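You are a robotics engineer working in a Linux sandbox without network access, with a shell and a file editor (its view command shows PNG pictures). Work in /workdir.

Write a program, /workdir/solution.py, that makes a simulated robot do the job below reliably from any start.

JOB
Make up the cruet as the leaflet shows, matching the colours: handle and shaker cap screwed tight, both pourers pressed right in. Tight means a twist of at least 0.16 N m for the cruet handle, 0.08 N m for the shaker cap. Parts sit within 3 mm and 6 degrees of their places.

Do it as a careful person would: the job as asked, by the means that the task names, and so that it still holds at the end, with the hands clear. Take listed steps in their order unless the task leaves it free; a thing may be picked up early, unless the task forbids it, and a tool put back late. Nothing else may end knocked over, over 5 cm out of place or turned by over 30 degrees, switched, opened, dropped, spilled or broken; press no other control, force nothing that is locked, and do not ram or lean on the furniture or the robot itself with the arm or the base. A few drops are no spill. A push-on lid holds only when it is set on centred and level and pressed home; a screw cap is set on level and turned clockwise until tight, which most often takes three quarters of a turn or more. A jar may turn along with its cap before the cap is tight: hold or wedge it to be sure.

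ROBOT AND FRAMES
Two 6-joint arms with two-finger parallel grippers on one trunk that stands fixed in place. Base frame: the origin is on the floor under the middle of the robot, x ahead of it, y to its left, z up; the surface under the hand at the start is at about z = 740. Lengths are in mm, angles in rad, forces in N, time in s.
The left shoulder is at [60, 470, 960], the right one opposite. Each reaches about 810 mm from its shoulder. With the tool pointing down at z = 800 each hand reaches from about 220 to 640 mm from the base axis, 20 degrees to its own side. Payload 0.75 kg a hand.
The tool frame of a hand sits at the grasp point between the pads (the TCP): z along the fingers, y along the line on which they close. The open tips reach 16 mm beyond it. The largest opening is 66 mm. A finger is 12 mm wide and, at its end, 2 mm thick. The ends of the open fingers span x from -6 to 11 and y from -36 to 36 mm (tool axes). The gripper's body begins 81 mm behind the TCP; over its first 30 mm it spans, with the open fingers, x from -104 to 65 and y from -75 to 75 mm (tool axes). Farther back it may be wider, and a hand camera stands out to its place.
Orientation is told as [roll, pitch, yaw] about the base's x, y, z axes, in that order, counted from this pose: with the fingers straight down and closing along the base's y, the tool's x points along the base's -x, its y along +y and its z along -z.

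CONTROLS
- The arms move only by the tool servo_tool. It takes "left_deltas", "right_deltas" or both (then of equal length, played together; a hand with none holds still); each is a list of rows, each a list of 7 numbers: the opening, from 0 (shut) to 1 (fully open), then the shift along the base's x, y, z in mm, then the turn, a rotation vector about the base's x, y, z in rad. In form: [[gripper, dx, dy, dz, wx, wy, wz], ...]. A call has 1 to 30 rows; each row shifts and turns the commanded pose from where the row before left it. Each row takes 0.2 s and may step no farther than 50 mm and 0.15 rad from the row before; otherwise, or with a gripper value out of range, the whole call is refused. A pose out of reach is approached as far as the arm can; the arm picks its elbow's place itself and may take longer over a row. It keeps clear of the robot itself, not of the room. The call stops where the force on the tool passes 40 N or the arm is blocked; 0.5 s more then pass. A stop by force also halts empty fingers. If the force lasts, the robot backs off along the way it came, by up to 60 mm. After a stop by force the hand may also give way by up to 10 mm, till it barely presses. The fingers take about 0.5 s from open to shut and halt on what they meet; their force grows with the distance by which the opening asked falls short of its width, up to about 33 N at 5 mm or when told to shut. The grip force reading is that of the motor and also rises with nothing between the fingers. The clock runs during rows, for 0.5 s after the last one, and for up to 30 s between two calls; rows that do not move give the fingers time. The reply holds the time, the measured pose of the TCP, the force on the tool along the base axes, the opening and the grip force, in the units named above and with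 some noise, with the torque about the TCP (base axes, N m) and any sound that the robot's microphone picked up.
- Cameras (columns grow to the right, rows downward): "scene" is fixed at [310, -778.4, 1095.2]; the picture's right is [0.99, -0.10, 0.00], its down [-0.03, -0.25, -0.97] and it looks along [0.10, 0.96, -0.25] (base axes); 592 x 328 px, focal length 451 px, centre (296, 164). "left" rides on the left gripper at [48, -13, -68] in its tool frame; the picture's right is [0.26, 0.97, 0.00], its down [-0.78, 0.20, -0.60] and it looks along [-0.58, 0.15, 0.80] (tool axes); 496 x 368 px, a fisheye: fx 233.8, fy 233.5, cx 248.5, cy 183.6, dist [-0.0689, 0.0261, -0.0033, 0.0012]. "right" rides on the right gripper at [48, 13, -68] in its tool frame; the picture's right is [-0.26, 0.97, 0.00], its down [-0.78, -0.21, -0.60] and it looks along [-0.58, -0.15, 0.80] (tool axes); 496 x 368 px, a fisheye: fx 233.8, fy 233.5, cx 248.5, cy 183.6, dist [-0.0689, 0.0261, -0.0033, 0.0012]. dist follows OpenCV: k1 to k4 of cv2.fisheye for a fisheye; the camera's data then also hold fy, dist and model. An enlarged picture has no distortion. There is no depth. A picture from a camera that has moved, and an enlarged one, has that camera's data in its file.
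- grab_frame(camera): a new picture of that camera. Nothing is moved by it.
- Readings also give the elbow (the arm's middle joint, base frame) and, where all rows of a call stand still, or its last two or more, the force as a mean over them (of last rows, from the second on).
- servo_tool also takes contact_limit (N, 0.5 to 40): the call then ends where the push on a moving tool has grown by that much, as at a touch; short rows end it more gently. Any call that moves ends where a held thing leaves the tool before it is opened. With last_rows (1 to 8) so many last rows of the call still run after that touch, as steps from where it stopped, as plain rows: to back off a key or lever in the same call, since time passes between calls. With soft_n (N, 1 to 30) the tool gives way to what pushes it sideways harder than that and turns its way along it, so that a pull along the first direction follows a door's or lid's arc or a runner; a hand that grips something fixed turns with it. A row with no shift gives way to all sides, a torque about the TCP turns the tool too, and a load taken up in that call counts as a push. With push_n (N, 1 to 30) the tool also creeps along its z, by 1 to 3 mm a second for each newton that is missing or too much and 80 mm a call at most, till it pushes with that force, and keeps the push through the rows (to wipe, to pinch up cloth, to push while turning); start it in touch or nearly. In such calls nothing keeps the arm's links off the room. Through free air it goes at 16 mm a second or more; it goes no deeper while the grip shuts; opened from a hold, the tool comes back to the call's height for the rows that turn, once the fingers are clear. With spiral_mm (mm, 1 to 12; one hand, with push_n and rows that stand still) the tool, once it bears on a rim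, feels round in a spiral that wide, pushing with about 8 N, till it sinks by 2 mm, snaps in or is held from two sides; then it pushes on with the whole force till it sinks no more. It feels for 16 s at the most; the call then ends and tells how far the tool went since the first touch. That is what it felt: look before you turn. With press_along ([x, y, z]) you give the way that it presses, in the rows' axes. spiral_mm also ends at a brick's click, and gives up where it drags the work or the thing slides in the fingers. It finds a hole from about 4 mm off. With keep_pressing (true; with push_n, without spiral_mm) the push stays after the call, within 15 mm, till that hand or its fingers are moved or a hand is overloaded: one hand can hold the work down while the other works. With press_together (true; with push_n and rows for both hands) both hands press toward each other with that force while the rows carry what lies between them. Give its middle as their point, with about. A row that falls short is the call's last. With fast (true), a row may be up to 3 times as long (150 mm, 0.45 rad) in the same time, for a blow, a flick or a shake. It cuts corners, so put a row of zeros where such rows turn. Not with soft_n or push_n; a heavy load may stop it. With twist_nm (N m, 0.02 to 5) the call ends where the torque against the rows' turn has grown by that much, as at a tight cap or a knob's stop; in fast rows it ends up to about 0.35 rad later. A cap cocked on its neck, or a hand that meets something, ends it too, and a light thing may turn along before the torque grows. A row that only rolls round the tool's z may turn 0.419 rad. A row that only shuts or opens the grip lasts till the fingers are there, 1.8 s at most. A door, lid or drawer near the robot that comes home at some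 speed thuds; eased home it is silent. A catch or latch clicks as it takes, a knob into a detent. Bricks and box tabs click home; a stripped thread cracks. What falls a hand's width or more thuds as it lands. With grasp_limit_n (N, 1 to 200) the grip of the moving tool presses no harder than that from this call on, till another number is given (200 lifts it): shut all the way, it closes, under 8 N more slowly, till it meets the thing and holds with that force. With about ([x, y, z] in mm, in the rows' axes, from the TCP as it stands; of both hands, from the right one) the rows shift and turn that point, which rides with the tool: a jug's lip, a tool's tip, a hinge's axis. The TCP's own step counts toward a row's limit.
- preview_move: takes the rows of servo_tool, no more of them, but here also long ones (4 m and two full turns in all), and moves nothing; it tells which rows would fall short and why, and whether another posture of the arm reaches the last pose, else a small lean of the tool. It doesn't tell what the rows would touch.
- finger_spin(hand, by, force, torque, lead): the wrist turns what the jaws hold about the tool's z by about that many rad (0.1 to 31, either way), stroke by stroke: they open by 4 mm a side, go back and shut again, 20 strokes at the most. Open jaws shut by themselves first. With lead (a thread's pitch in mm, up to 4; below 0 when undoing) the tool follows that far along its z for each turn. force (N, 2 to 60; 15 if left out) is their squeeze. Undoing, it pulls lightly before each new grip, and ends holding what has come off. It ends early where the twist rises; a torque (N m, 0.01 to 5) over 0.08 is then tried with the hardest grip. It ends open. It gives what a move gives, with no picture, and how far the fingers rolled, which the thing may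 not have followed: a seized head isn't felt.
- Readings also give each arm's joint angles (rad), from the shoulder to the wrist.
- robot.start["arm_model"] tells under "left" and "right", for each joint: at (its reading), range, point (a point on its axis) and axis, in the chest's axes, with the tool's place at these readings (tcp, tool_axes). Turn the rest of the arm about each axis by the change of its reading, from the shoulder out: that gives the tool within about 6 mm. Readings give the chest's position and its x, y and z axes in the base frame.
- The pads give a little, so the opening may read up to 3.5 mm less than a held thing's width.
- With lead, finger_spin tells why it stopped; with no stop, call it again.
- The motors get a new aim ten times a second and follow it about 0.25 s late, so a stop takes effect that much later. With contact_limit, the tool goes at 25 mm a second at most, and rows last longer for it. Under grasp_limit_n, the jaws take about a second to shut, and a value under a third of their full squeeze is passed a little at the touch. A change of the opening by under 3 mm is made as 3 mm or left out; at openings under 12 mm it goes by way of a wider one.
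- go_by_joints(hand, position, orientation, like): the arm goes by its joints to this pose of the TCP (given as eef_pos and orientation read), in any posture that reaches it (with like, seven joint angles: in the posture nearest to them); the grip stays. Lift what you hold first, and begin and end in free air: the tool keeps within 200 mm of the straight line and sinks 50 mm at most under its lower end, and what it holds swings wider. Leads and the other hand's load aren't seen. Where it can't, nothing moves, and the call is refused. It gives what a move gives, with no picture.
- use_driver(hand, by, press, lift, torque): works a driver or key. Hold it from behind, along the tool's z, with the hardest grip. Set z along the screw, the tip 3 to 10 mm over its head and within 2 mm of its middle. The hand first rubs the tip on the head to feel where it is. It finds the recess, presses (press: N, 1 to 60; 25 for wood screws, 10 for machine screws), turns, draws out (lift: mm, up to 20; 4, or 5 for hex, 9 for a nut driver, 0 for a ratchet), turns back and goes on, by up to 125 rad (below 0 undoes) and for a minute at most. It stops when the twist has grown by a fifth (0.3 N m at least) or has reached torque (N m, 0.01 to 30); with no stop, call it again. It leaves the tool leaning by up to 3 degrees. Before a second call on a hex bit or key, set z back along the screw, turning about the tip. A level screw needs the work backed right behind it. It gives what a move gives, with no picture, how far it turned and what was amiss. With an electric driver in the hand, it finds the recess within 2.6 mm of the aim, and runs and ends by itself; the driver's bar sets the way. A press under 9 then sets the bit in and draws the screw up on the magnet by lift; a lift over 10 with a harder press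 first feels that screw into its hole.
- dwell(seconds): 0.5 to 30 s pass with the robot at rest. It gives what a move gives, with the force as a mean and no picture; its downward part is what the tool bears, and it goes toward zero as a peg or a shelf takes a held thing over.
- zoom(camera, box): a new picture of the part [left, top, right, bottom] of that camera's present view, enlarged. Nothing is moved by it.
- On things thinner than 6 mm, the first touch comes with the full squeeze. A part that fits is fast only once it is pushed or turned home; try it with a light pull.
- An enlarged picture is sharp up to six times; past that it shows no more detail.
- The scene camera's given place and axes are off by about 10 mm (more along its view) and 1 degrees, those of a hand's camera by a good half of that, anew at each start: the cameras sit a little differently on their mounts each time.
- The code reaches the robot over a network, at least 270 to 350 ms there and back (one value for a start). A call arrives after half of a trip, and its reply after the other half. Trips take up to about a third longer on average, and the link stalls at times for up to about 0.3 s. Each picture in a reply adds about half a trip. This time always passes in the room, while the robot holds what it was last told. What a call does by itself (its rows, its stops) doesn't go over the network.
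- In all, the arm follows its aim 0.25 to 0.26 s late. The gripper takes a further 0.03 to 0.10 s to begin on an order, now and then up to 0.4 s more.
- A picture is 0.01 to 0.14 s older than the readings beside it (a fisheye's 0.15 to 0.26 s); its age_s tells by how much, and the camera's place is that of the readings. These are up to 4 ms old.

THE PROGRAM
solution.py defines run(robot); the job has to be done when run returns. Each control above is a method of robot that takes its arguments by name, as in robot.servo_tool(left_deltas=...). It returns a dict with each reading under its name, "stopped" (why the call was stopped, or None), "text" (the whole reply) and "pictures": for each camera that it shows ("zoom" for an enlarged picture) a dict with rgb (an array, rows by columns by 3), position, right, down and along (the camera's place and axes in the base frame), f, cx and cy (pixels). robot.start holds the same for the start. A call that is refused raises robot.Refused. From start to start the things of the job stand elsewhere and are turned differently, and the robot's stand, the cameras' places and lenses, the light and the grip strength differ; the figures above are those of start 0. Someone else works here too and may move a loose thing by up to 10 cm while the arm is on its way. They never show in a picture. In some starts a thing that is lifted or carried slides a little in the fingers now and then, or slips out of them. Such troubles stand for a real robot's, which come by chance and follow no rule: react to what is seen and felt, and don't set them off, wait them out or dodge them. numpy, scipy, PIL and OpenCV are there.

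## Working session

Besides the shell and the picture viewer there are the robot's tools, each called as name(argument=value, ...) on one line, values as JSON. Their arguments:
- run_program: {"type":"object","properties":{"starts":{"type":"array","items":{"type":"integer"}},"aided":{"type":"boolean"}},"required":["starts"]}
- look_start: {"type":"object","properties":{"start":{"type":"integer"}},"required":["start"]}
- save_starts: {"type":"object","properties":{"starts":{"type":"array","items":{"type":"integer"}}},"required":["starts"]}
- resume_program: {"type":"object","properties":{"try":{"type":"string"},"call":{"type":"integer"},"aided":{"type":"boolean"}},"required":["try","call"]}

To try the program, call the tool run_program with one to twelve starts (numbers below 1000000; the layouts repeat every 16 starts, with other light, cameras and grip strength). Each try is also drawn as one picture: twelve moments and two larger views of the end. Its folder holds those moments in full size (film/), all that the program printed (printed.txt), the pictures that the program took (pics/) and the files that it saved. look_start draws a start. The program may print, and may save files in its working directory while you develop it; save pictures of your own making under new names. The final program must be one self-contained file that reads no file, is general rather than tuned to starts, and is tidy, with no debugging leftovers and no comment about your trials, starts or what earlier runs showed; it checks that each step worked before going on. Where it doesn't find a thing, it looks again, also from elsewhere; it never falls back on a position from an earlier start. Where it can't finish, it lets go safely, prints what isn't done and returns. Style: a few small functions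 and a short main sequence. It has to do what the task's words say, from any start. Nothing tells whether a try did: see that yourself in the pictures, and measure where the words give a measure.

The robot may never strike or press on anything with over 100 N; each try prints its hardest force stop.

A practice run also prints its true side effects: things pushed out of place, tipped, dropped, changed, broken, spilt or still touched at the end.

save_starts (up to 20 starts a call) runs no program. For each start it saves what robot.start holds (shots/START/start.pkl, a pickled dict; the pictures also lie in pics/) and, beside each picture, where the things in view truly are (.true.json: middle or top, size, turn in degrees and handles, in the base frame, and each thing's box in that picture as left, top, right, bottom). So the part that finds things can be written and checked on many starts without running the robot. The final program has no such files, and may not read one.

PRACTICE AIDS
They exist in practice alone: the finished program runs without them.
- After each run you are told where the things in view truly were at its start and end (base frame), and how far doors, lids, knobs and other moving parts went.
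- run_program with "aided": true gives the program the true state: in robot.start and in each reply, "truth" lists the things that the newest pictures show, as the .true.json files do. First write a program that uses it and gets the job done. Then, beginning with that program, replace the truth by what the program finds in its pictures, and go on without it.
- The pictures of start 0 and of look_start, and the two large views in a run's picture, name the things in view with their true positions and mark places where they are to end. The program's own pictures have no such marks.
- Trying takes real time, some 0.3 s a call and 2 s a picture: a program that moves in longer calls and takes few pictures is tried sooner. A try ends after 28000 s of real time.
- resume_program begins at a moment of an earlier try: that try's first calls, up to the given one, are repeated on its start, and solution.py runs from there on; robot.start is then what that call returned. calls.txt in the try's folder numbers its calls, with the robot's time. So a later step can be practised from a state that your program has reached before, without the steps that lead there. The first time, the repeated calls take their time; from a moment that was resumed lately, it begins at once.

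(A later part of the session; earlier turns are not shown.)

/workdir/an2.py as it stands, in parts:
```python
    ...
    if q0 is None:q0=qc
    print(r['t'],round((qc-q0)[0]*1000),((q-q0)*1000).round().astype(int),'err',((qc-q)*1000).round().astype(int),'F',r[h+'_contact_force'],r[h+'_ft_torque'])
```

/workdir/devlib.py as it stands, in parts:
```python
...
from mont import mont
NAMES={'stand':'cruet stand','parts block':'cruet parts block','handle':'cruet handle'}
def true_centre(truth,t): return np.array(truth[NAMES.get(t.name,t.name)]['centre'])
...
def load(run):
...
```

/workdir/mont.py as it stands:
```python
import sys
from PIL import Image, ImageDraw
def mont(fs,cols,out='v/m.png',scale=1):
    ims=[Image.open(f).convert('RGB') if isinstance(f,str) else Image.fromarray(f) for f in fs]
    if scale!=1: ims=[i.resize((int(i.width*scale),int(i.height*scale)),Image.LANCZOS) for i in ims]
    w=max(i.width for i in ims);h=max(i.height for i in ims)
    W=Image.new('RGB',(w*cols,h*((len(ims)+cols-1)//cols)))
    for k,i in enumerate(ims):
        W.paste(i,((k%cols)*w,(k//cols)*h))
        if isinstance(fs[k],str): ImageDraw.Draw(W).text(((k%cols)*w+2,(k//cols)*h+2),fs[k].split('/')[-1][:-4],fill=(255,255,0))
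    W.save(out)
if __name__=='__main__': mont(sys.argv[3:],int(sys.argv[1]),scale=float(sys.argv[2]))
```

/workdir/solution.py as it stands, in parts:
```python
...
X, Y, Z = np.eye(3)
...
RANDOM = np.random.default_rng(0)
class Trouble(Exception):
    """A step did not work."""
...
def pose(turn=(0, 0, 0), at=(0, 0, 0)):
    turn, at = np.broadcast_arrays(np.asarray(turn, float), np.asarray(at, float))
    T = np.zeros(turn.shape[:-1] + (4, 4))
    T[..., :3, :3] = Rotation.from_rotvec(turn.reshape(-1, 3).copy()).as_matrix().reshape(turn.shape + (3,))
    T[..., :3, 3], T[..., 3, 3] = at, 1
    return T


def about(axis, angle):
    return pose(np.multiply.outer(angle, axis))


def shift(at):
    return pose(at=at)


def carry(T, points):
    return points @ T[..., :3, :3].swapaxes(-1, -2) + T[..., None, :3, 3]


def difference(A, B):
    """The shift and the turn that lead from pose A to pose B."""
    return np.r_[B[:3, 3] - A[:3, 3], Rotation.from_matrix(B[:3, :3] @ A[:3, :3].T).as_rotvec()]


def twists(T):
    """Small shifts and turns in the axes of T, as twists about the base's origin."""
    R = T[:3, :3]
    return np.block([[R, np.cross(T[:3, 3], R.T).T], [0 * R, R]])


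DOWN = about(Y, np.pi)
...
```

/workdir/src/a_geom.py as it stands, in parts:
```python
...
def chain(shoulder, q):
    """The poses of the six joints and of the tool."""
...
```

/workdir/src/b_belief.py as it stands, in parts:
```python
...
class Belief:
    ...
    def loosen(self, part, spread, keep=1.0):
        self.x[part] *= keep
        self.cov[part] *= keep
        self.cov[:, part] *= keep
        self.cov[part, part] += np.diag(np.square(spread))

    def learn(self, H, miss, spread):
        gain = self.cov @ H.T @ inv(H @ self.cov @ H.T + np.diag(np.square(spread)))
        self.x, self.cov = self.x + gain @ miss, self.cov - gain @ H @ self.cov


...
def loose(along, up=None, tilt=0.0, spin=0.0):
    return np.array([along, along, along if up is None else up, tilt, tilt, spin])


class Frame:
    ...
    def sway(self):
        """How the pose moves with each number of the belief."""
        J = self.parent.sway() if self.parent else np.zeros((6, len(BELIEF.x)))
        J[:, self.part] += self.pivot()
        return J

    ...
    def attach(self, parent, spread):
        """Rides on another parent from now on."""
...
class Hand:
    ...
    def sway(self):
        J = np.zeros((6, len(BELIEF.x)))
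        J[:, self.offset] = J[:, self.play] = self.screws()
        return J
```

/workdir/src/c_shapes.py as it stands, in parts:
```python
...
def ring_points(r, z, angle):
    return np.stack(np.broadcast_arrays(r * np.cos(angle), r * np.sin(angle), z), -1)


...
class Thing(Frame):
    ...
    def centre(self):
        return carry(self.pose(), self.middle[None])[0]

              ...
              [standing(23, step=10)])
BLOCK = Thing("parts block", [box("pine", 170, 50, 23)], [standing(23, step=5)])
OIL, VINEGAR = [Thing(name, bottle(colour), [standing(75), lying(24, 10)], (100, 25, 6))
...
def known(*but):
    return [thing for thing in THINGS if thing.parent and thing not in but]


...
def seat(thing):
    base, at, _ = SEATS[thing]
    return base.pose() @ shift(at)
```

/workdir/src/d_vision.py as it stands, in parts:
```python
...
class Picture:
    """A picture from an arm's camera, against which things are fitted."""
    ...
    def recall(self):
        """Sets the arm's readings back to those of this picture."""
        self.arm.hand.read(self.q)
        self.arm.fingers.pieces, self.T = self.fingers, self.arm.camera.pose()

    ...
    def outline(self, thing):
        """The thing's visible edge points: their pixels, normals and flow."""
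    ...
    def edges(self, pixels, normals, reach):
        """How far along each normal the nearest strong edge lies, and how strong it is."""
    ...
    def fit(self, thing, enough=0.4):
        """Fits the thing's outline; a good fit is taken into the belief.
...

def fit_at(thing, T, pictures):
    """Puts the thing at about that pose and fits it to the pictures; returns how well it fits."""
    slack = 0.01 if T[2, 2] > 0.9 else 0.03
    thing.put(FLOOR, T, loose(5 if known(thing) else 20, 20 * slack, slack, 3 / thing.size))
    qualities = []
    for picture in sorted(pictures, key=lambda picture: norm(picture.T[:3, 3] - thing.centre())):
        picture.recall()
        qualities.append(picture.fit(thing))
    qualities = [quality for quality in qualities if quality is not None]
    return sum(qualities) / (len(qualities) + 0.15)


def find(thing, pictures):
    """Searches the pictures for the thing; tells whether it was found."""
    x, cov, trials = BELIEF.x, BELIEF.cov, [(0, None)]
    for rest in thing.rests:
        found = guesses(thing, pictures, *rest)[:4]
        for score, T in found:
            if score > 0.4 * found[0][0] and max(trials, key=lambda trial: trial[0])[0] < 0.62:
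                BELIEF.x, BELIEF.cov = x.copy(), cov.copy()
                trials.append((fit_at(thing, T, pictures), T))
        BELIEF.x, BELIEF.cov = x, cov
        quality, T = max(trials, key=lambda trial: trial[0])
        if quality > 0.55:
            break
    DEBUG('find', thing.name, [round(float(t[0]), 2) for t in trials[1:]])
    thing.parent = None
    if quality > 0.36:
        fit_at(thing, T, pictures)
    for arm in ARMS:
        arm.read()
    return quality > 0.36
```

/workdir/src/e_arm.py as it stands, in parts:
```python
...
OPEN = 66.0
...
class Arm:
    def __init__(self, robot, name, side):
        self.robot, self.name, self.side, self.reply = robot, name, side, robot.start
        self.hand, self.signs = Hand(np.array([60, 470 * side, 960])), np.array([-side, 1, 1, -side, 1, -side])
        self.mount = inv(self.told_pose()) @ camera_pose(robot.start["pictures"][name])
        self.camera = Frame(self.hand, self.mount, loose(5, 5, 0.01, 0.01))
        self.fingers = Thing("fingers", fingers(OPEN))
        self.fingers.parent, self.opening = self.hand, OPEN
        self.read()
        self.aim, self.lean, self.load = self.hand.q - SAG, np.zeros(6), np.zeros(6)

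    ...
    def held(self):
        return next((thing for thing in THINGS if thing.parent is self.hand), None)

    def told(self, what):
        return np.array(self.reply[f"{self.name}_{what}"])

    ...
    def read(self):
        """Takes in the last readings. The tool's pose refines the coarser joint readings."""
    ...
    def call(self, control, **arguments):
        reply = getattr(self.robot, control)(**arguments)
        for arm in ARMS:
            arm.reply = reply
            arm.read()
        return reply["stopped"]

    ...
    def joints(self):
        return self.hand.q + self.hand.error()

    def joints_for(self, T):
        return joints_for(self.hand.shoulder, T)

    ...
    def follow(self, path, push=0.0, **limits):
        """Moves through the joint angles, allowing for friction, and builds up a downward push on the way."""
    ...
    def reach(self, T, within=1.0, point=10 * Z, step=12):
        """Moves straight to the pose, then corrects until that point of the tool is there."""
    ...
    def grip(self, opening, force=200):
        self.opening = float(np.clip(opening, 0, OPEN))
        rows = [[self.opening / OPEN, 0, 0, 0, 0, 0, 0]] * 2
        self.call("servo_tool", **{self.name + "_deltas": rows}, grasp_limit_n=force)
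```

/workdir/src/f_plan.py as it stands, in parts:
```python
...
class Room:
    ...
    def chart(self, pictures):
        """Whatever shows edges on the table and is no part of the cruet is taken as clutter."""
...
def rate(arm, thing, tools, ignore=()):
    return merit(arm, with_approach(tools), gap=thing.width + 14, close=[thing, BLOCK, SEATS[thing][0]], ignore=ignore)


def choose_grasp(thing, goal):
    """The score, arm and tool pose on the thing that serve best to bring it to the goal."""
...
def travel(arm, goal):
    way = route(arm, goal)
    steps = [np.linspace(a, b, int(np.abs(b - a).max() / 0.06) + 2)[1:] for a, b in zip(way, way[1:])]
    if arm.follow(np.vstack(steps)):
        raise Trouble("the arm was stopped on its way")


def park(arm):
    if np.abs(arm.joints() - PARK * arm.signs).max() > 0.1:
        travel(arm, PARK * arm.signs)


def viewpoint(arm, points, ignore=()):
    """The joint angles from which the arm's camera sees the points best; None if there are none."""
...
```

```bash
cd /workdir; cat > src/g_steps.py <<'E'

# ---------------------------------------------------------------- looking

# the left hand's views over the table (x, y, z, heading, tilt); the right hand's are their mirror images
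SURVEY = np.array([(300, 100, 1000, -0.35, 0), (400, 40, 990, -0.35, 0.17), (460, 130, 990, -0.17, 0.26),
                   (400, 270, 990, -1.3, 0.35), (300, 240, 980, -0.7, 0.52), (250, 200, 1020, -0.17, -0.17)])


def survey(arm, scatter):
    """Pictures of the whole table. Their mean shows only the fingers sharp, which calibrates the camera's mount."""
    arm.grip(OPEN)
    pictures = []
    for view in (SURVEY + scatter * RANDOM.uniform([-1, -1, 0, -0.01, -0.002], [1, 1, 1, 0.01, 0.002], SURVEY.shape)):
        x, y, z, heading, tilt = view * [1, arm.side, 1, arm.side, 1]
        q = arm.joints_for(shift([x, y, z]) @ about(Z, heading) @ about(Y, -tilt) @ DOWN)
        if not np.isnan(q).any():
            travel(arm, q)
            pictures.append(arm.picture())
    Picture(arm, dict(pictures[-1].shot, rgb=np.mean([picture.shot["rgb"] for picture in pictures], 0))).fit(arm.fingers)
    park(arm)
    return pictures


def take_stock():
    """Finds the things that are new or not where they were, with the free hands' cameras."""
    for scatter in (0, 30, 40):
        for arm in ARMS:
            park(arm)
        pictures = [picture for arm in ARMS if not arm.held() for picture in survey(arm, scatter)]
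        if not STAND.parent and any(find(STAND, [picture]) for picture in pictures):
            agreement(STAND, pictures)
        for thing in known():
            if thing.parent is FLOOR and agreement(thing, pictures) < 0.3:
                thing.parent = None
        missing = [thing for thing in THINGS if not thing.parent and not find(thing, pictures)]
        if not missing:
            ROOM.chart(pictures)
        for arm in ARMS:
            arm.read()
        REPORT('stock')
        if not missing:
            return
    raise Trouble("can't find the " + ", ".join(thing.name for thing in missing))


def look(arms, *things):
    """Fits all that the arms' cameras show; returns how well each of the things fits where it shows best."""
    best = {}
    for arm in arms:
        picture = arm.picture()
        found = {}
        for thing in sorted(known(), key=lambda thing: (thing in things, -thing.size)):
            if norm(thing.centre() - picture.T[:3, 3]) < 400:
                found[thing] = quality = picture.fit(thing)
                best[thing] = max(best.get(thing, 0), quality or 0)
        SHOW(picture, found)
    return [best.get(thing, 0) for thing in things]


def watch(arm, T, ignore=()):
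    """Brings the other hand's camera to bear on the place T."""
    other = arm.other()
    points = carry(T, ring_points(8, np.repeat([2, 15], 6), np.arange(12) * np.pi / 3))
    q = viewpoint(other, points, ignore)
    if q is None:
        return [arm]
    travel(other, q)
    return [arm, other]


# ---------------------------------------------------------------- handling

def take_hold(arm, thing, spread):
    """Shuts the fingers on the thing, which centres it between them."""
    arm.grip(0)
    DEBUG('  gap', arm.gap, arm.told('grip_force'), arm.told('contact_force'))
    if not -5 < arm.gap - thing.width < 2:
        arm.grip(thing.width + 14)
        raise Trouble(f"missed the {thing.name}")
    thing.attach(arm.hand, spread)
    T = arm.hand.pose()
    point = carry(thing.pose(), thing.grip_height * Z[None])[0]
    H = T[:3, 1] @ twists(shift(-point))[:3] @ (thing.sway() - arm.hand.sway())
    DEBUG('  off centre', (T[:3, 1] @ (point - T[:3, 3])).round(1))
    BELIEF.learn(H[None], [T[:3, 1] @ (T[:3, 3] - point)], [0.4])


def approach(arm, thing, grasp):
    """Brings the open fingers round the thing, checking on the way that it is still there."""
    arm.grip(thing.width + 22)
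    travel(arm, arm.joints_for(thing.pose() @ grasp @ shift(-45 * Z)))
    for back in (18, 0):
        if look([arm], thing)[0] < 0.3:
            raise Trouble(f"the {thing.name} isn't where it was")
        if back:
            arm.grip(thing.width + 14)
        arm.reach(thing.pose() @ grasp @ shift(-back * Z), 1.5 if back else 1.0)


def pick(arm, thing, grasp):
    park(arm.other())
    approach(arm, thing, grasp)
    REPORT('at ' + thing.name, thing)
    take_hold(arm, thing, np.array([0.7, 2, 0.7, 0.02, 0.02, 0.02]))
    if arm.line(shift(40 * Z) @ arm.hand.pose()):
        raise Trouble(f"can't lift the {thing.name}")
    BELIEF.loosen(thing.part, [0.7, 0.2, 0.7, 0.01, 0.04, 0.01])
    quality = look([arm], thing)
    REPORT('lifted ' + thing.name, thing)


def holding(arm, T):
    """The tool's pose that brings what it holds to the pose T."""
    return T @ inv(arm.held().pose()) @ arm.hand.pose()


def steer(arm, T, within):
    """Brings the foot of the held thing to the pose."""
    foot = (inv(arm.hand.pose()) @ arm.held().pose())[:3, 3]
    arm.reach(holding(arm, T), within, foot)


def place(arm, thing):
    base, _, depth = SEATS[thing]
    scores = rate(arm, thing, holding(arm, seat(thing) @ SPINS))
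    scores = scores + 0.2 * sum(np.roll(scores, k) for k in (-2, -1, 1, 2))
    spin = SPINS[scores.argmax()]
    DEBUG('  spin', scores.argmax() * 10, scores.max().round(2))
    travel(arm, arm.joints_for(holding(arm, shift((depth + 25) * Z) @ seat(thing) @ spin)))
    arms = watch(arm, shift(depth * Z) @ seat(thing), [thing, base])
    for height in (depth + 12, depth + 4):
        BELIEF.loosen(thing.part, [0.3, 0.1, 0.3, 0.003, 0.01, 0.003])
        look(arms, thing, base)
        steer(arm, shift(height * Z) @ seat(thing) @ spin, 0.7)
    look(arms, thing, base)
    REPORT('over', thing)
    steer(arm, shift((depth + 3) * Z) @ seat(thing) @ spin, 0.6)
    DEBUG('  miss', difference(seat(thing) @ spin, thing.pose()).round(3))
    stopped = arm.line(holding(arm, seat(thing) @ spin), 3)
    DEBUG('  down', stopped, difference(seat(thing) @ spin, thing.pose()).round(3), arm.told('contact_force'))
    stopped = arm.line(holding(arm, seat(thing) @ spin), 3, push=2)
    DEBUG('  down', stopped, difference(seat(thing) @ spin, thing.pose()).round(3), arm.told('contact_force'))
    BELIEF.loosen(thing.part, [0.7, 0.2, 0.7, 0.01, 0.03, 0.01])
    look(arms, thing, base)
    DEBUG('  down', stopped, difference(seat(thing) @ spin, thing.pose()).round(3), arm.told('contact_force'))
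    REPORT('down', thing)
    return arms


def let_go(arm):
    thing = arm.held()
    arm.follow(arm.joints()[None])
    arm.grip(thing.width + 14)
    thing.put(SEATS[thing][0], seat(thing), loose(1, 1.5, 0.01))
    arm.line(arm.hand.pose() @ shift(-45 * Z))


def mount(thing):
    score, arm, grasp = choose_grasp(thing, seat(thing))
    if not score:
        raise Trouble("no grasp")
    pick(arm, thing, grasp)
    MARK('picked ' + thing.name)
    arms = place(arm, thing)
    MARK('placed ' + thing.name)
    let_go(arm)
    look(arms, thing)
    REPORT('released', thing)
    MARK('released ' + thing.name)
E
python3 - <<'E'
def sub(f,a,b,n=1):
    s=open(f).read(); assert a in s,(f,a); open(f,'w').write(s.replace(a,b,n))
f='/workdir/src/d_vision.py'
s=open(f).read();a=s.index('def fit_at');b=s.index('def find(')
s=s[:a]+'''def agreement(thing, pictures):
    """Fits the thing to the pictures; returns how well it fits."""
    qualities = []
    for picture in sorted(pictures, key=lambda picture: norm(picture.T[:3, 3] - thing.centre())):
        picture.recall()
        qualities.append(picture.fit(thing))
    qualities = [quality for quality in qualities if quality is not None]
    return sum(qualities) / (len(qualities) + 0.15)


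def fit_at(thing, T, pictures):
    """Fits the thing, beginning from about that pose."""
    slack = 0.01 if T[2, 2] > 0.9 else 0.03
    thing.put(FLOOR, T, loose(5 if known(thing) else 20, 20 * slack, slack, 3 / thing.size))
    return agreement(thing, pictures)


'''+s[b:]
s=s.replace('''    for arm in ARMS:
        arm.read()
    return quality > 0.36''','''    return quality > 0.36''')
open(f,'w').write(s)
E
cat > dev_tail.py <<'E'

# ================= development only
import pickle, os, time
np.set_printoptions(linewidth=200, suppress=True)
DEV = dict(calls=0, pic=0, truth={}, t=0)
NAMES = {'stand': 'cruet stand', 'parts block': 'cruet parts block', 'handle': 'cruet handle'}
def DEBUG(*a): print(*a)
class Spy:
    def __init__(s, r): s.r, s.start, s.Refused = r, r.start, r.Refused
    def __getattr__(s, name):
        def f(**k):
            DEV['calls'] += 1
            out = getattr(s.r, name)(**k)
            DEV['t'] = out.get('t', DEV['t']); DEV['last'] = out
            for t in out.get('truth') or []: DEV['truth'][t['name']] = t
            for line in out['text'].split('\n'):
                if any(w in line.lower() for w in ('sound', 'heard', 'microph', 'click', 'thud', 'crack')): print('  !!', DEV['calls'], line[:200])
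            if out.get('stopped'): print('  STOP', DEV['calls'], out['stopped'])
            return out
        return f
def REPORT(what, *things):
    T = DEV['truth']
    if not T or not STAND.parent: return
    off = STAND.centre() - T['cruet stand']['centre']
    for t in things or known(STAND):
        d = T.get(NAMES.get(t.name, t.name))
        mid = carry(t.pose(), 31 * Z[None])[0] if 'pourer' in t.name else t.centre()
        if d: print('  #', what, t.name, 'err', (mid - off - d['centre']).round(1), 'tilt', np.degrees(np.arccos(t.pose()[2, 2].clip(-1, 1))).round(1), d['tilt'], 'true', d['centre'], d['yaw'])
def SHOW(pic, found):
    DEV['pic'] += 1
    print('  look', DEV['pic'], pic.arm.name, ' '.join('%s %.2f' % (t.name[:7].replace(' ', ''), q) for t, q in found.items() if q is not None))
    im = cv2.resize((255 * (pic.shot['rgb'] / 255) ** .7).astype(np.uint8), None, fx=2, fy=2, interpolation=cv2.INTER_CUBIC)
    for t in found:
        u, n, f = pic.outline(t)
        if len(u):
            g, s = pic.edges(u, n, 1.5)
            for a, b, c in zip(u, g, s): cv2.circle(im, tuple((a * 2).astype(int)), 1, (255, 255, 0) if abs(b) < .8 and c > .4 else (255, 0, 255), -1)
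    cv2.imwrite('look%03d.jpg' % DEV['pic'], im[..., ::-1])
def objects(): return [BELIEF, FLOOR, ROOM, *THINGS] + [o for a in ARMS for o in (a, a.hand, a.camera, a.fingers)]
def MARK(name):
    O = objects()
    state = [{k: (('ref', O.index(v)) if any(v is o for o in O) else v) for k, v in o.__dict__.items() if k not in ('robot', 'reply', 'pieces', 'rests', 'skin')} for o in O]
    pickle.dump((state, DEV['calls'], DEV['truth']), open('mark%03d.pkl' % DEV['calls'], 'wb'))
    print('MARK', name, 'call', DEV['calls'], 't', DEV['t'])
def RESTORE(path):
    state, DEV['calls'], DEV['truth'] = pickle.load(open(path, 'rb')); O = objects()
    for o, d in zip(O, state):
        o.__dict__.update({k: (O[v[1]] if isinstance(v, tuple) and v[:1] == ('ref',) else v) for k, v in d.items()})
    for a in ARMS: a.read()
def START(robot, path=None):
    robot = Spy(robot)
    if path and 'left' not in robot.start.get('pictures', {}) or path and 'right' not in robot.start['pictures']:
        robot.start = dict(robot.start, pictures=pickle.load(open('/workdir/shots/0/start.pkl', 'rb'))['pictures'])
    ARMS[:] = [Arm(robot, 'left', 1), Arm(robot, 'right', -1)]
    if path: RESTORE(path)
    return robot
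E
cat > build.py <<'E'
import glob,sys
s=''.join(open(f).read() for f in sorted(glob.glob('/workdir/src/[a-y]_*.py')))
s+=open('/workdir/dev_tail.py').read()+open(sys.argv[1]).read()
open('/workdir/solution.py','w').write(s);compile(s,'s','exec')
E
cat > m1.py <<'E'
def run(robot):
    START(robot)
    take_stock()
    MARK('stock')
    mount(HANDLE)
E
python3 build.py m1.py; grep -n "^def \|^class " src/e_arm.py
```

```text
16:class Arm:
```

run_program(starts=[17], aided=true)

```text
start 17: the program ran to its end; ended at 159 s after 80 calls; force stops 0; side effects: none; picture: runs/009_start17/film.png
truly, at the start (base frame, mm): cruet stand middle [351.0, 85.0, 756.0], turned -97.0 degrees; oil bottle middle [481.0, 235.0, 793.0], turned 90.0 degrees; vinegar bottle middle [412.0, -127.0, 793.0], turned -18.0 degrees; salt shaker middle [402.0, 271.0, 767.0], turned -80.0 degrees; pepper pot middle [539.0, -120.0, 769.0], turned 74.0 degrees; cruet handle middle [543.0, 75.0, 826.0], turned 90.0 degrees; green pourer middle [565.0, 216.0, 751.0], turned -118.0 degrees; red pourer middle [485.0, 77.0, 751.0], turned 164.0 degrees; shaker cap middle [276.0, 248.0, 747.0], turned 85.0 degrees; cruet parts block middle [543.0, 75.0, 751.0], turned -90.0 degrees; burner bar middle [533.0, -208.0, 775.0], turned -90.0 degrees; burner bar middle [533.0, -242.0, 775.0], turned -90.0 degrees; burner bar middle [533.0, -276.0, 775.0], turned -90.0 degrees; slotted block middle [533.0, -242.0, 751.0], turned -90.0 degrees
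truly, at the end (base frame, mm): cruet stand middle [351.0, 85.0, 756.0], turned -97.0 degrees; oil bottle middle [481.0, 235.0, 793.0], turned 90.0 degrees; vinegar bottle middle [412.0, -127.0, 793.0], turned -18.0 degrees; salt shaker middle [402.0, 271.0, 767.0], turned -80.0 degrees; pepper pot middle [539.0, -120.0, 769.0], turned 74.0 degrees; cruet handle middle [416.0, 150.0, 759.0], turned 130.0 degrees; green pourer middle [565.0, 216.0, 751.0], turned -118.0 degrees; red pourer middle [485.0, 77.0, 751.0], turned 164.0 degrees; shaker cap middle [276.0, 248.0, 747.0], turned 85.0 degrees; cruet parts block middle [547.0, 74.0, 751.0], turned -94.0 degrees; burner bar middle [533.0, -208.0, 775.0], turned -90.0 degrees; burner bar middle [533.0, -242.0, 775.0], turned -90.0 degrees; slotted block middle [533.0, -242.0, 751.0], turned -90.0 degrees; burner bar middle [533.0, -276.0, 775.0], turned -90.0 degrees; cruet leaflet middle [725.0, 83.0, 873.0], turned -86.0 degrees; thumb nut middle [648.0, -225.0, 747.0], turned 90.0 degrees
dle call 48 t 110.1
  spin 0 1.8
  route 434
  look 4 left partsb 0.88 vinegar 0.64 stand 0.72 handle 0.74
  look 5 right partsb 0.95 oilbot 0.68 saltsh 0.54 greenp 0.52 redpou 0.65 shaker 0.61 stand 0.52 handle 0.35
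  reach left [-2.2  0.1 -2.1] [ 0.9  1.1  6.8 -5.9 -3.3  1.8]
  reach left [ 0.3  2.  -1. ] [ 0.5 -1.7  5.5  4.  -2.1  0.4]
  reach left [ 1.1 -0.3  1.6] [ 1.  -1.7 -2.8  0.4  1.7  1.1]
  reach left [-0.5 -1.5  1.9] [ 0.5 -1.8 -2.7 -4.9  2.2 -0.6]
  reach left [ 1.1 -1.5 -0.3] [-0.  -1.2  2.9 -1.1 -8.2 -0.5]
  look 6 left partsb 0.85 vinegar 0.73 shaker 0.88 stand 0.71 handle 0.79
  look 7 right partsb 0.94 oilbot 0.72 saltsh 0.50 greenp 0.57 redpou 0.59 shaker 0.59 stand 0.60 handle 0.31
  reach left [-1.3  3.7 -0.7] [ 0.2  4.9 -6.1  5.5 14.6 -1.1]
  reach left [ 0.6 -2.2  1.3] [-0.9  1.1 -6.3 -1.9  0.9 -0.6]
  reach left [ 0.2 -2.   0.5] [-0.  -2.9  3.5 -4.  -7.3 -1.1]
  reach left [-3.4  1.8  0.2] [-1.  -4.   7.  -1.8  4.8  4.9]
  reach left [ 1.4 -1.1  0.8] [-1.2 -3.5  2.5  2.  -6.6 -2.1]
  look 8 left vinegar 0.69 shaker 0.86 stand 0.75 handle 0.76
  look 9 right partsb 0.95 oilbot 0.69 saltsh 0.49 greenp 0.50 redpou 0.65 shaker 0.58 stand 0.61 handle 0.23
  # over handle err [-1.4 -0.5  0.7] tilt 0.6 2 true [351.0, 86.0, 855.0] -7.0
  reach left [ 0.7  0.8 -0.2] [ 0.6  0.3 -0.3  2.1  0.  -4.9]
  reach left [-1.1  0.6  0.2] [ 0.3  1.1 -2.  -1.   5.9  5.3]
  reach left [ 1.8 -1.4 -0. ] [ 0.   2.5 -4.6  0.9 -2.7 -2.9]
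  reach left [-0.5  0.7 -0.6] [ 0.6  2.4 -1.7 -0.4  3.1 -2.2]
  reach left [ 1.2 -1.3 -0.6] [ 0.   0.7  0.8 -0.6 -6.5 -1.6]
  miss [-1.179  1.293 17.639  0.003  0.003 -0.004]
  down None [ 2.261 -8.51  14.742 -0.027 -0.006  0.01 ] [ 2.  -1.6 14.4]
  down None [11.187 -7.061 11.128 -0.028 -0.036 -0.003] [ 4.4 -3.3 25.4]
  look 10 left partsb 0.88 vinegar 0.69 pepper 0.92 shaker 0.83 stand 0.70 handle 0.18
  look 11 right partsb 0.95 oilbot 0.75 saltsh 0.51 greenp 0.55 redpou 0.64 shaker 0.44 stand 0.64 handle 0.41
  down None [11.015 -6.77  12.248 -0.018 -0.043 -0.   ] [ 4.4 -3.3 25.4]
  # down handle err [ 1.7 -3.4 -1.8] tilt 2.5 2 true [357.0, 83.0, 853.0] -5.0
MARK placed handle call 75 t 150.8
  look 12 left stand 0.78 partsb 0.59 vinegar 0.72 pepper 0.94 redpou 0.71 shaker 0.81 handle 0.13
  look 13 right stand 0.66 partsb 0.17 oilbot 0.66 saltsh 0.53 greenp 0.52 redpou 0.64 shaker 0.78 handle 0.18
  # released handle err [-64.8 -65.1  80. ] tilt 0.2 92 true [416.0, 150.0, 759.0] 130.0
MARK released handle call 80 t 156.9
```

```bash
cd /workdir; head -60 runs/009_start17/printed.txt; cd runs/009_start17; python3 ../../mont.py 2 0.7 look002.jpg look003.jpg look008.jpg look009.jpg 2>&1 || true; cd ../..; python3 mont.py 2 0.75 runs/009_start17/look00{2,3,8,9}.jpg
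```

```text
find stand [0.54]
find parts block [0.9]
find oil bottle [0.72]
find vinegar bottle [0.71]
find salt shaker [0.76]
find shaker cap [0.81]
find pepper pot [0.72]
find handle [0.77]
find green pourer [0.57]
find red pourer [0.57]
  # stock parts block err [0.5 0.3 0.3] tilt 0.7 0 true [543.0, 75.0, 751.0] -90.0
  # stock oil bottle err [ 1.1  1.8 -0.2] tilt 0.3 0 true [481.0, 235.0, 793.0] 90.0
  # stock vinegar bottle err [ 0.9 -2.5 -0.2] tilt 0.1 0 true [412.0, -127.0, 793.0] -18.0
  # stock salt shaker err [-0.3  1.5 -0.2] tilt 0.2 0 true [402.0, 271.0, 767.0] -80.0
  # stock shaker cap err [-0.7  1.2  0.3] tilt 0.1 0 true [276.0, 248.0, 747.0] 85.0
  # stock pepper pot err [ 2.7 -2.1 -0.3] tilt 0.6 0 true [539.0, -120.0, 769.0] 74.0
  # stock handle err [ 2.9  1.  -0.2] tilt 0.4 0 true [543.0, 75.0, 826.0] 90.0
  # stock green pourer err [ 0.8  2.2 -0.1] tilt 90.1 90 true [565.0, 216.0, 751.0] -118.0
  # stock red pourer err [ 0.8 -0.8  0.2] tilt 89.7 90 true [485.0, 77.0, 751.0] 164.0
MARK stock call 30 t 70.2
  grasp left 2.99 -20.0 310 1.0 [1.]
  grasp right 2.68 50.0 240 1.0 [1.]
  look 1 left partsb 0.93 vinegar 0.75 pepper 0.63 greenp 0.48 redpou 0.58 handle 0.70
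  reach left [ 1.3  0.7 -2. ] [  1.9   0.4   6.7   0.8 -10.8  -3.5]
  reach left [-1.5 -2.3  3. ] [-3.4 -0.4 -9.1 -2.9  9.5  4.2]
  reach left [ 0.8 -2.6  2.5] [ -1.5   2.7 -11.4  -3.5   1.1   1.8]
  reach left [-0.1  0.9 -3.8] [  1.7   0.2  12.2  -2.6 -10.3   1.5]
  reach left [0.5 1.3 3.9] [  1.3  -2.  -10.1   3.4  14.4 -10.9]
  look 2 left partsb 0.92 vinegar 0.75 pepper 0.58 greenp 0.47 redpou 0.72 handle 0.66
  reach left [ 0.9 -1.3 -3. ] [-1.   9.9 -8.2  0.5 -1.6  3.6]
  reach left [-1.1 -0.5  0.8] [-0.2 -0.6 -2.1 -4.7  5.8  4. ]
  reach left [ 1.5  0.8 -1.8] [  0.3  -1.8  10.6   6.5 -15.6  -2.9]
  reach left [-2.5  0.7 -1.2] [ 0.3 -3.3  8.5 -5.8  3.1  2.4]
  reach left [ 2.4 -0.7  5.8] [  1.1  -1.9 -13.6   1.4   5.    0.5]
  # at handle handle err [ 2.   0.8 -0.3] tilt 0.4 0 true [543.0, 75.0, 826.0] 90.0
  gap 30.6 26.2 [ 5.5 -3.7 -1.2]
  off centre 2.5
  look 3 left partsb 0.85 vinegar 0.78 pepper 0.59 greenp 0.58 redpou 0.86 handle 0.65
  # lifted handle handle err [2.5 1.2 0.9] tilt 1.3 0 true [542.0, 75.0, 862.0] 90.0
MARK picked handle call 48 t 110.1
  spin 0 1.8
  route 434
  look 4 left partsb 0.88 vinegar 0.64 stand 0.72 handle 0.74
  look 5 right partsb 0.95 oilbot 0.68 saltsh 0.54 greenp 0.52 redpou 0.65 shaker 0.61 stand 0.52 handle 0.35
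  reach left [-2.2  0.1 -2.1] [ 0.9  1.1  6.8 -5.9 -3.3  1.8]
  reach left [ 0.3  2.  -1. ] [ 0.5 -1.7  5.5  4.  -2.1  0.4]
  reach left [ 1.1 -0.3  1.6] [ 1.  -1.7 -2.8  0.4  1.7  1.1]
  reach left [-0.5 -1.5  1.9] [ 0.5 -1.8 -2.7 -4.9  2.2 -0.6]
  reach left [ 1.1 -1.5 -0.3] [-0.  -1.2  2.9 -1.1 -8.2 -0.5]
  look 6 left partsb 0.85 vinegar 0.73 shaker 0.88 stand 0.71 handle 0.79
  look 7 right partsb 0.94 oilbot 0.72 saltsh 0.50 greenp 0.57 redpou 0.59 shaker 0.59 stand 0.60 handle 0.31
  reach left [-1.3  3.7 -0.7] [ 0.2  4.9 -6.1  5.5 14.6 -1.1]
  reach left [ 0.6 -2.2  1.3] [-0.9  1.1 -6.3 -1.9  0.9 -0.6]
  reach left [ 0.2 -2.   0.5] [-0.  -2.9  3.5 -4.  -7.3 -1.1]
  reach left [-3.4  1.8  0.2] [-1.  -4.   7.  -1.8  4.8  4.9]
  reach left [ 1.4 -1.1  0.8] [-1.2 -3.5  2.5  2.  -6.6 -2.1]
  look 8 left vinegar 0.69 shaker 0.86 stand 0.75 handle 0.76
  look 9 right partsb 0.95 oilbot 0.69 saltsh 0.49 greenp 0.50 redpou 0.65 shaker 0.58 stand 0.61 handle 0.23
  # over handle err [-1.4 -0.5  0.7] tilt 0.6 2 true [351.0, 86.0, 855.0] -7.0
  reach left [ 0.7  0.8 -0.2] [ 0.6  0.3 -0.3  2.1  0.  -4.9]
Traceback (most recent call last):
  File "/workdir/runs/009_start17/../../mont.py", line 12, in <module>
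    if __name__=='__main__': mont(sys.argv[3:],int(sys.argv[1]),scale=float(sys.argv[2]))
                             ~~~~^^^^^^^^^^^^^^^^^^^^^^^^^^^^^^^^^^^^^^^^^^^^^^^^^^^^^^^^
  File "/workdir/runs/009_start17/../../mont.py", line 11, in mont
    W.save(out)
    ~~~~~~^^^^^
FileNotFoundError: [Errno 2] No such file or directory: 'v/m.png'
```

View /workdir/v/m.png

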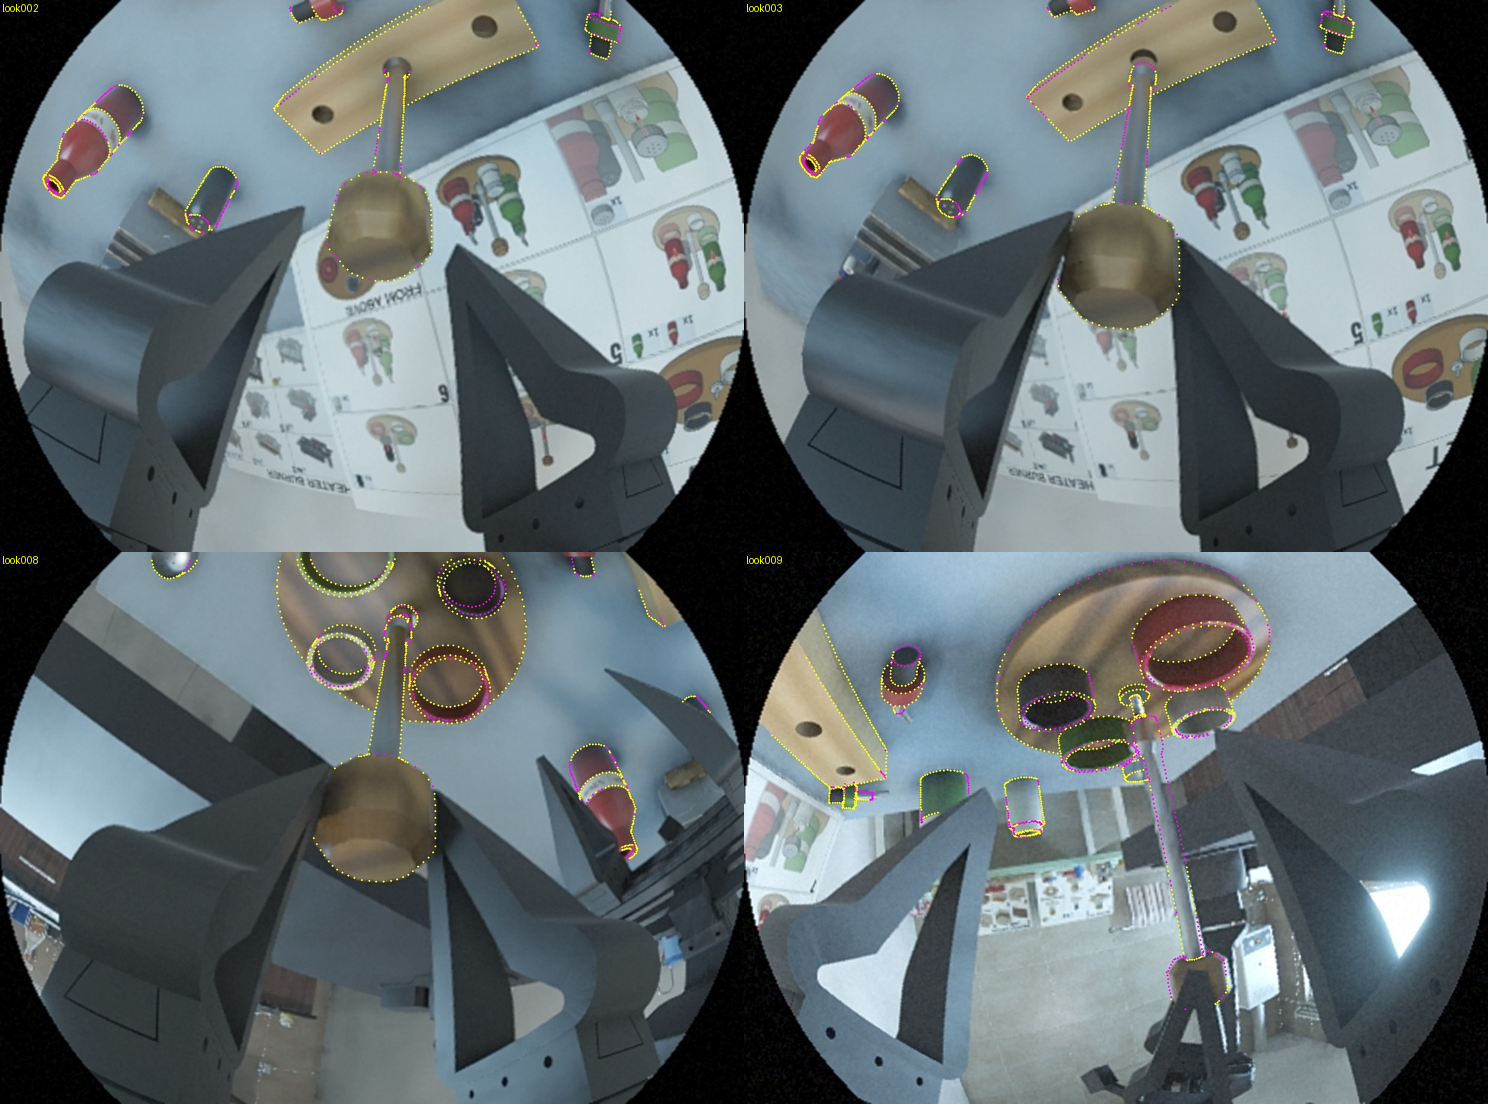

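```bash
cd /workdir; cat > m2.py <<'E'
def run(robot):
    robot=START(robot)
    log=[]
    for arm,q0 in ((ARMS[0],[-0.75,0.45,1.35,0.2,1.1,-0.4]),(ARMS[1],[0.3,0.1,1.7,-0.5,1.2,0.4])):
        aim=np.array(q0);T=chain(arm.hand.shoulder,aim)[-1]@DOWN
        arm.call("go_by_joints", hand=arm.name, position=T[:3, 3].tolist(), orientation=Rotation.from_matrix(T[:3, :3]).as_euler("xyz").tolist(), like=np.insert(aim * arm.signs, 2, 0).tolist())
        def rec(kind): log.append((arm.name,kind,DEV['t'],aim.copy(),arm.hand.q.copy(),np.delete(arm.told('joint angles'),2)*arm.signs,arm.told('contact_force')))
        rec('go');way=np.ones(6)
        for k in range(90):
            way=np.where(RANDOM.random(6)<.25,-way,way);way=np.where(np.abs(aim-q0)>.08,-np.sign(aim-q0),way)
            new=aim+way*RANDOM.choice([1,2,3,5,8,12,20,30],6)/1000*(1 if k<45 else .4)
            d=difference(*chain(arm.hand.shoulder,np.array([aim,new]))[-1]);aim=new
            arm.call('servo_tool',**{arm.name+'_deltas':[[1,*d.tolist()]]});rec('step')
            if k%6==5:
                arm.call('dwell',seconds=2);rec('dwell')
        arm.aim=aim;park(arm)
    pickle.dump(log,open('log.pkl','wb'))
E
python3 build.py m2.py
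```

```text
(no output)
```

run_program(starts=[17], aided=true)

```text
start 17: the program ran to its end; ended at 289 s after 214 calls; force stops 0; side effects: none; picture: runs/010_start17/film.png
truly, at the start (base frame, mm): cruet stand middle [351.0, 85.0, 756.0], turned -97.0 degrees; oil bottle middle [481.0, 235.0, 793.0], turned 90.0 degrees; vinegar bottle middle [412.0, -127.0, 793.0], turned -18.0 degrees; salt shaker middle [402.0, 271.0, 767.0], turned -80.0 degrees; pepper pot middle [539.0, -120.0, 769.0], turned 74.0 degrees; cruet handle middle [543.0, 75.0, 826.0], turned 90.0 degrees; green pourer middle [565.0, 216.0, 751.0], turned -118.0 degrees; red pourer middle [485.0, 77.0, 751.0], turned 164.0 degrees; shaker cap middle [276.0, 248.0, 747.0], turned 85.0 degrees; cruet parts block middle [543.0, 75.0, 751.0], turned -90.0 degrees; burner bar middle [533.0, -208.0, 775.0], turned -90.0 degrees; burner bar middle [533.0, -242.0, 775.0], turned -90.0 degrees; burner bar middle [533.0, -276.0, 775.0], turned -90.0 degrees; slotted block middle [533.0, -242.0, 751.0], turned -90.0 degrees
truly, at the end (base frame, mm): cruet stand middle [351.0, 85.0, 756.0], turned -97.0 degrees; oil bottle middle [481.0, 235.0, 793.0], turned 90.0 degrees; vinegar bottle middle [412.0, -127.0, 793.0], turned -18.0 degrees; salt shaker middle [402.0, 271.0, 767.0], turned -80.0 degrees; pepper pot middle [539.0, -120.0, 769.0], turned 74.0 degrees; cruet handle middle [543.0, 75.0, 826.0], turned 90.0 degrees; green pourer middle [565.0, 216.0, 751.0], turned -118.0 degrees; red pourer middle [485.0, 77.0, 751.0], turned 164.0 degrees; shaker cap middle [276.0, 248.0, 747.0], turned 85.0 degrees; burner bar middle [533.0, -276.0, 775.0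], turned -90.0 degrees; burner bar middle [533.0, -242.0, 775.0], turned -90.0 degrees; burner frame middle [555.0, -450.0, 794.0], turned -90.0 degrees; burner bar middle [533.0, -208.0, 775.0], turned -90.0 degrees; slotted block middle [533.0, -242.0, 751.0], turned -90.0 degrees
```

```bash
cd /workdir; python3 -c "import matplotlib; print(matplotlib.__version__)"; cat > an11.py <<'E'
import pickle,numpy as np,cv2
L=pickle.load(open('runs/010_start17/log.pkl','rb'))
W,H=1500,125
im=np.full((H*12,W,3),255,np.uint8)
for a,name in enumerate(('left','right')):
    l=[x for x in L if x[0]==name];aim=np.array([x[3] for x in l]);q=np.array([x[4] for x in l]);raw=np.array([x[5] for x in l])
    e=(aim-q)*1000;d=np.diff(aim,axis=0,prepend=aim[:1])*1000;dq=np.diff(q,axis=0,prepend=q[:1])*1000
    for j in range(6):
        y0=(a*6+j)*H+H//2;m=np.median(e[:,j]);
        for g in (-10,0,10): cv2.line(im,(0,y0-int(g*3)),(W,y0-int(g*3)),(200,200,200))
        for k in range(len(l)):
            x=10+k*14
            cv2.line(im,(x,y0),(x,y0-int(d[k,j]*1.5)),(255,160,160),3);cv2.line(im,(x+4,y0),(x+4,y0-int(dq[k,j]*1.5)),(120,200,120),3)
            cv2.circle(im,(x+2,y0-int((e[k,j]-m)*3)),3,(0,0,255) if l[k][1]=='dwell' else (0,0,0),-1)
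        cv2.putText(im,'%s %d med %.1f'%(name,j,m),(0,y0-45),0,.45,(0,0,0))
    print(name,(q-raw).std(0)*1000,np.abs(dq[[x[1]=='dwell' for x in l]]).mean(0))
cv2.imwrite('v/m.png',im)
E
python3 an11.py
```

```text
left [0.63147025 0.88587327 1.16294871 1.02789226 1.09656353 1.11647985] [0.49519264 0.95180786 1.80766938 1.36967048 1.71226753 1.08560491]
right [0.73237927 0.72386613 1.0085193  0.87560748 0.88991666 1.23368147] [0.4116916  0.95673798 1.77804309 1.62617687 1.03416872 1.95272822]Traceback (most recent call last):
  File "<string>", line 1, in <module>
    import matplotlib; print(matplotlib.__version__)
    ^^^^^^^^^^^^^^^^^
ModuleNotFoundError: No module named 'matplotlib'
```

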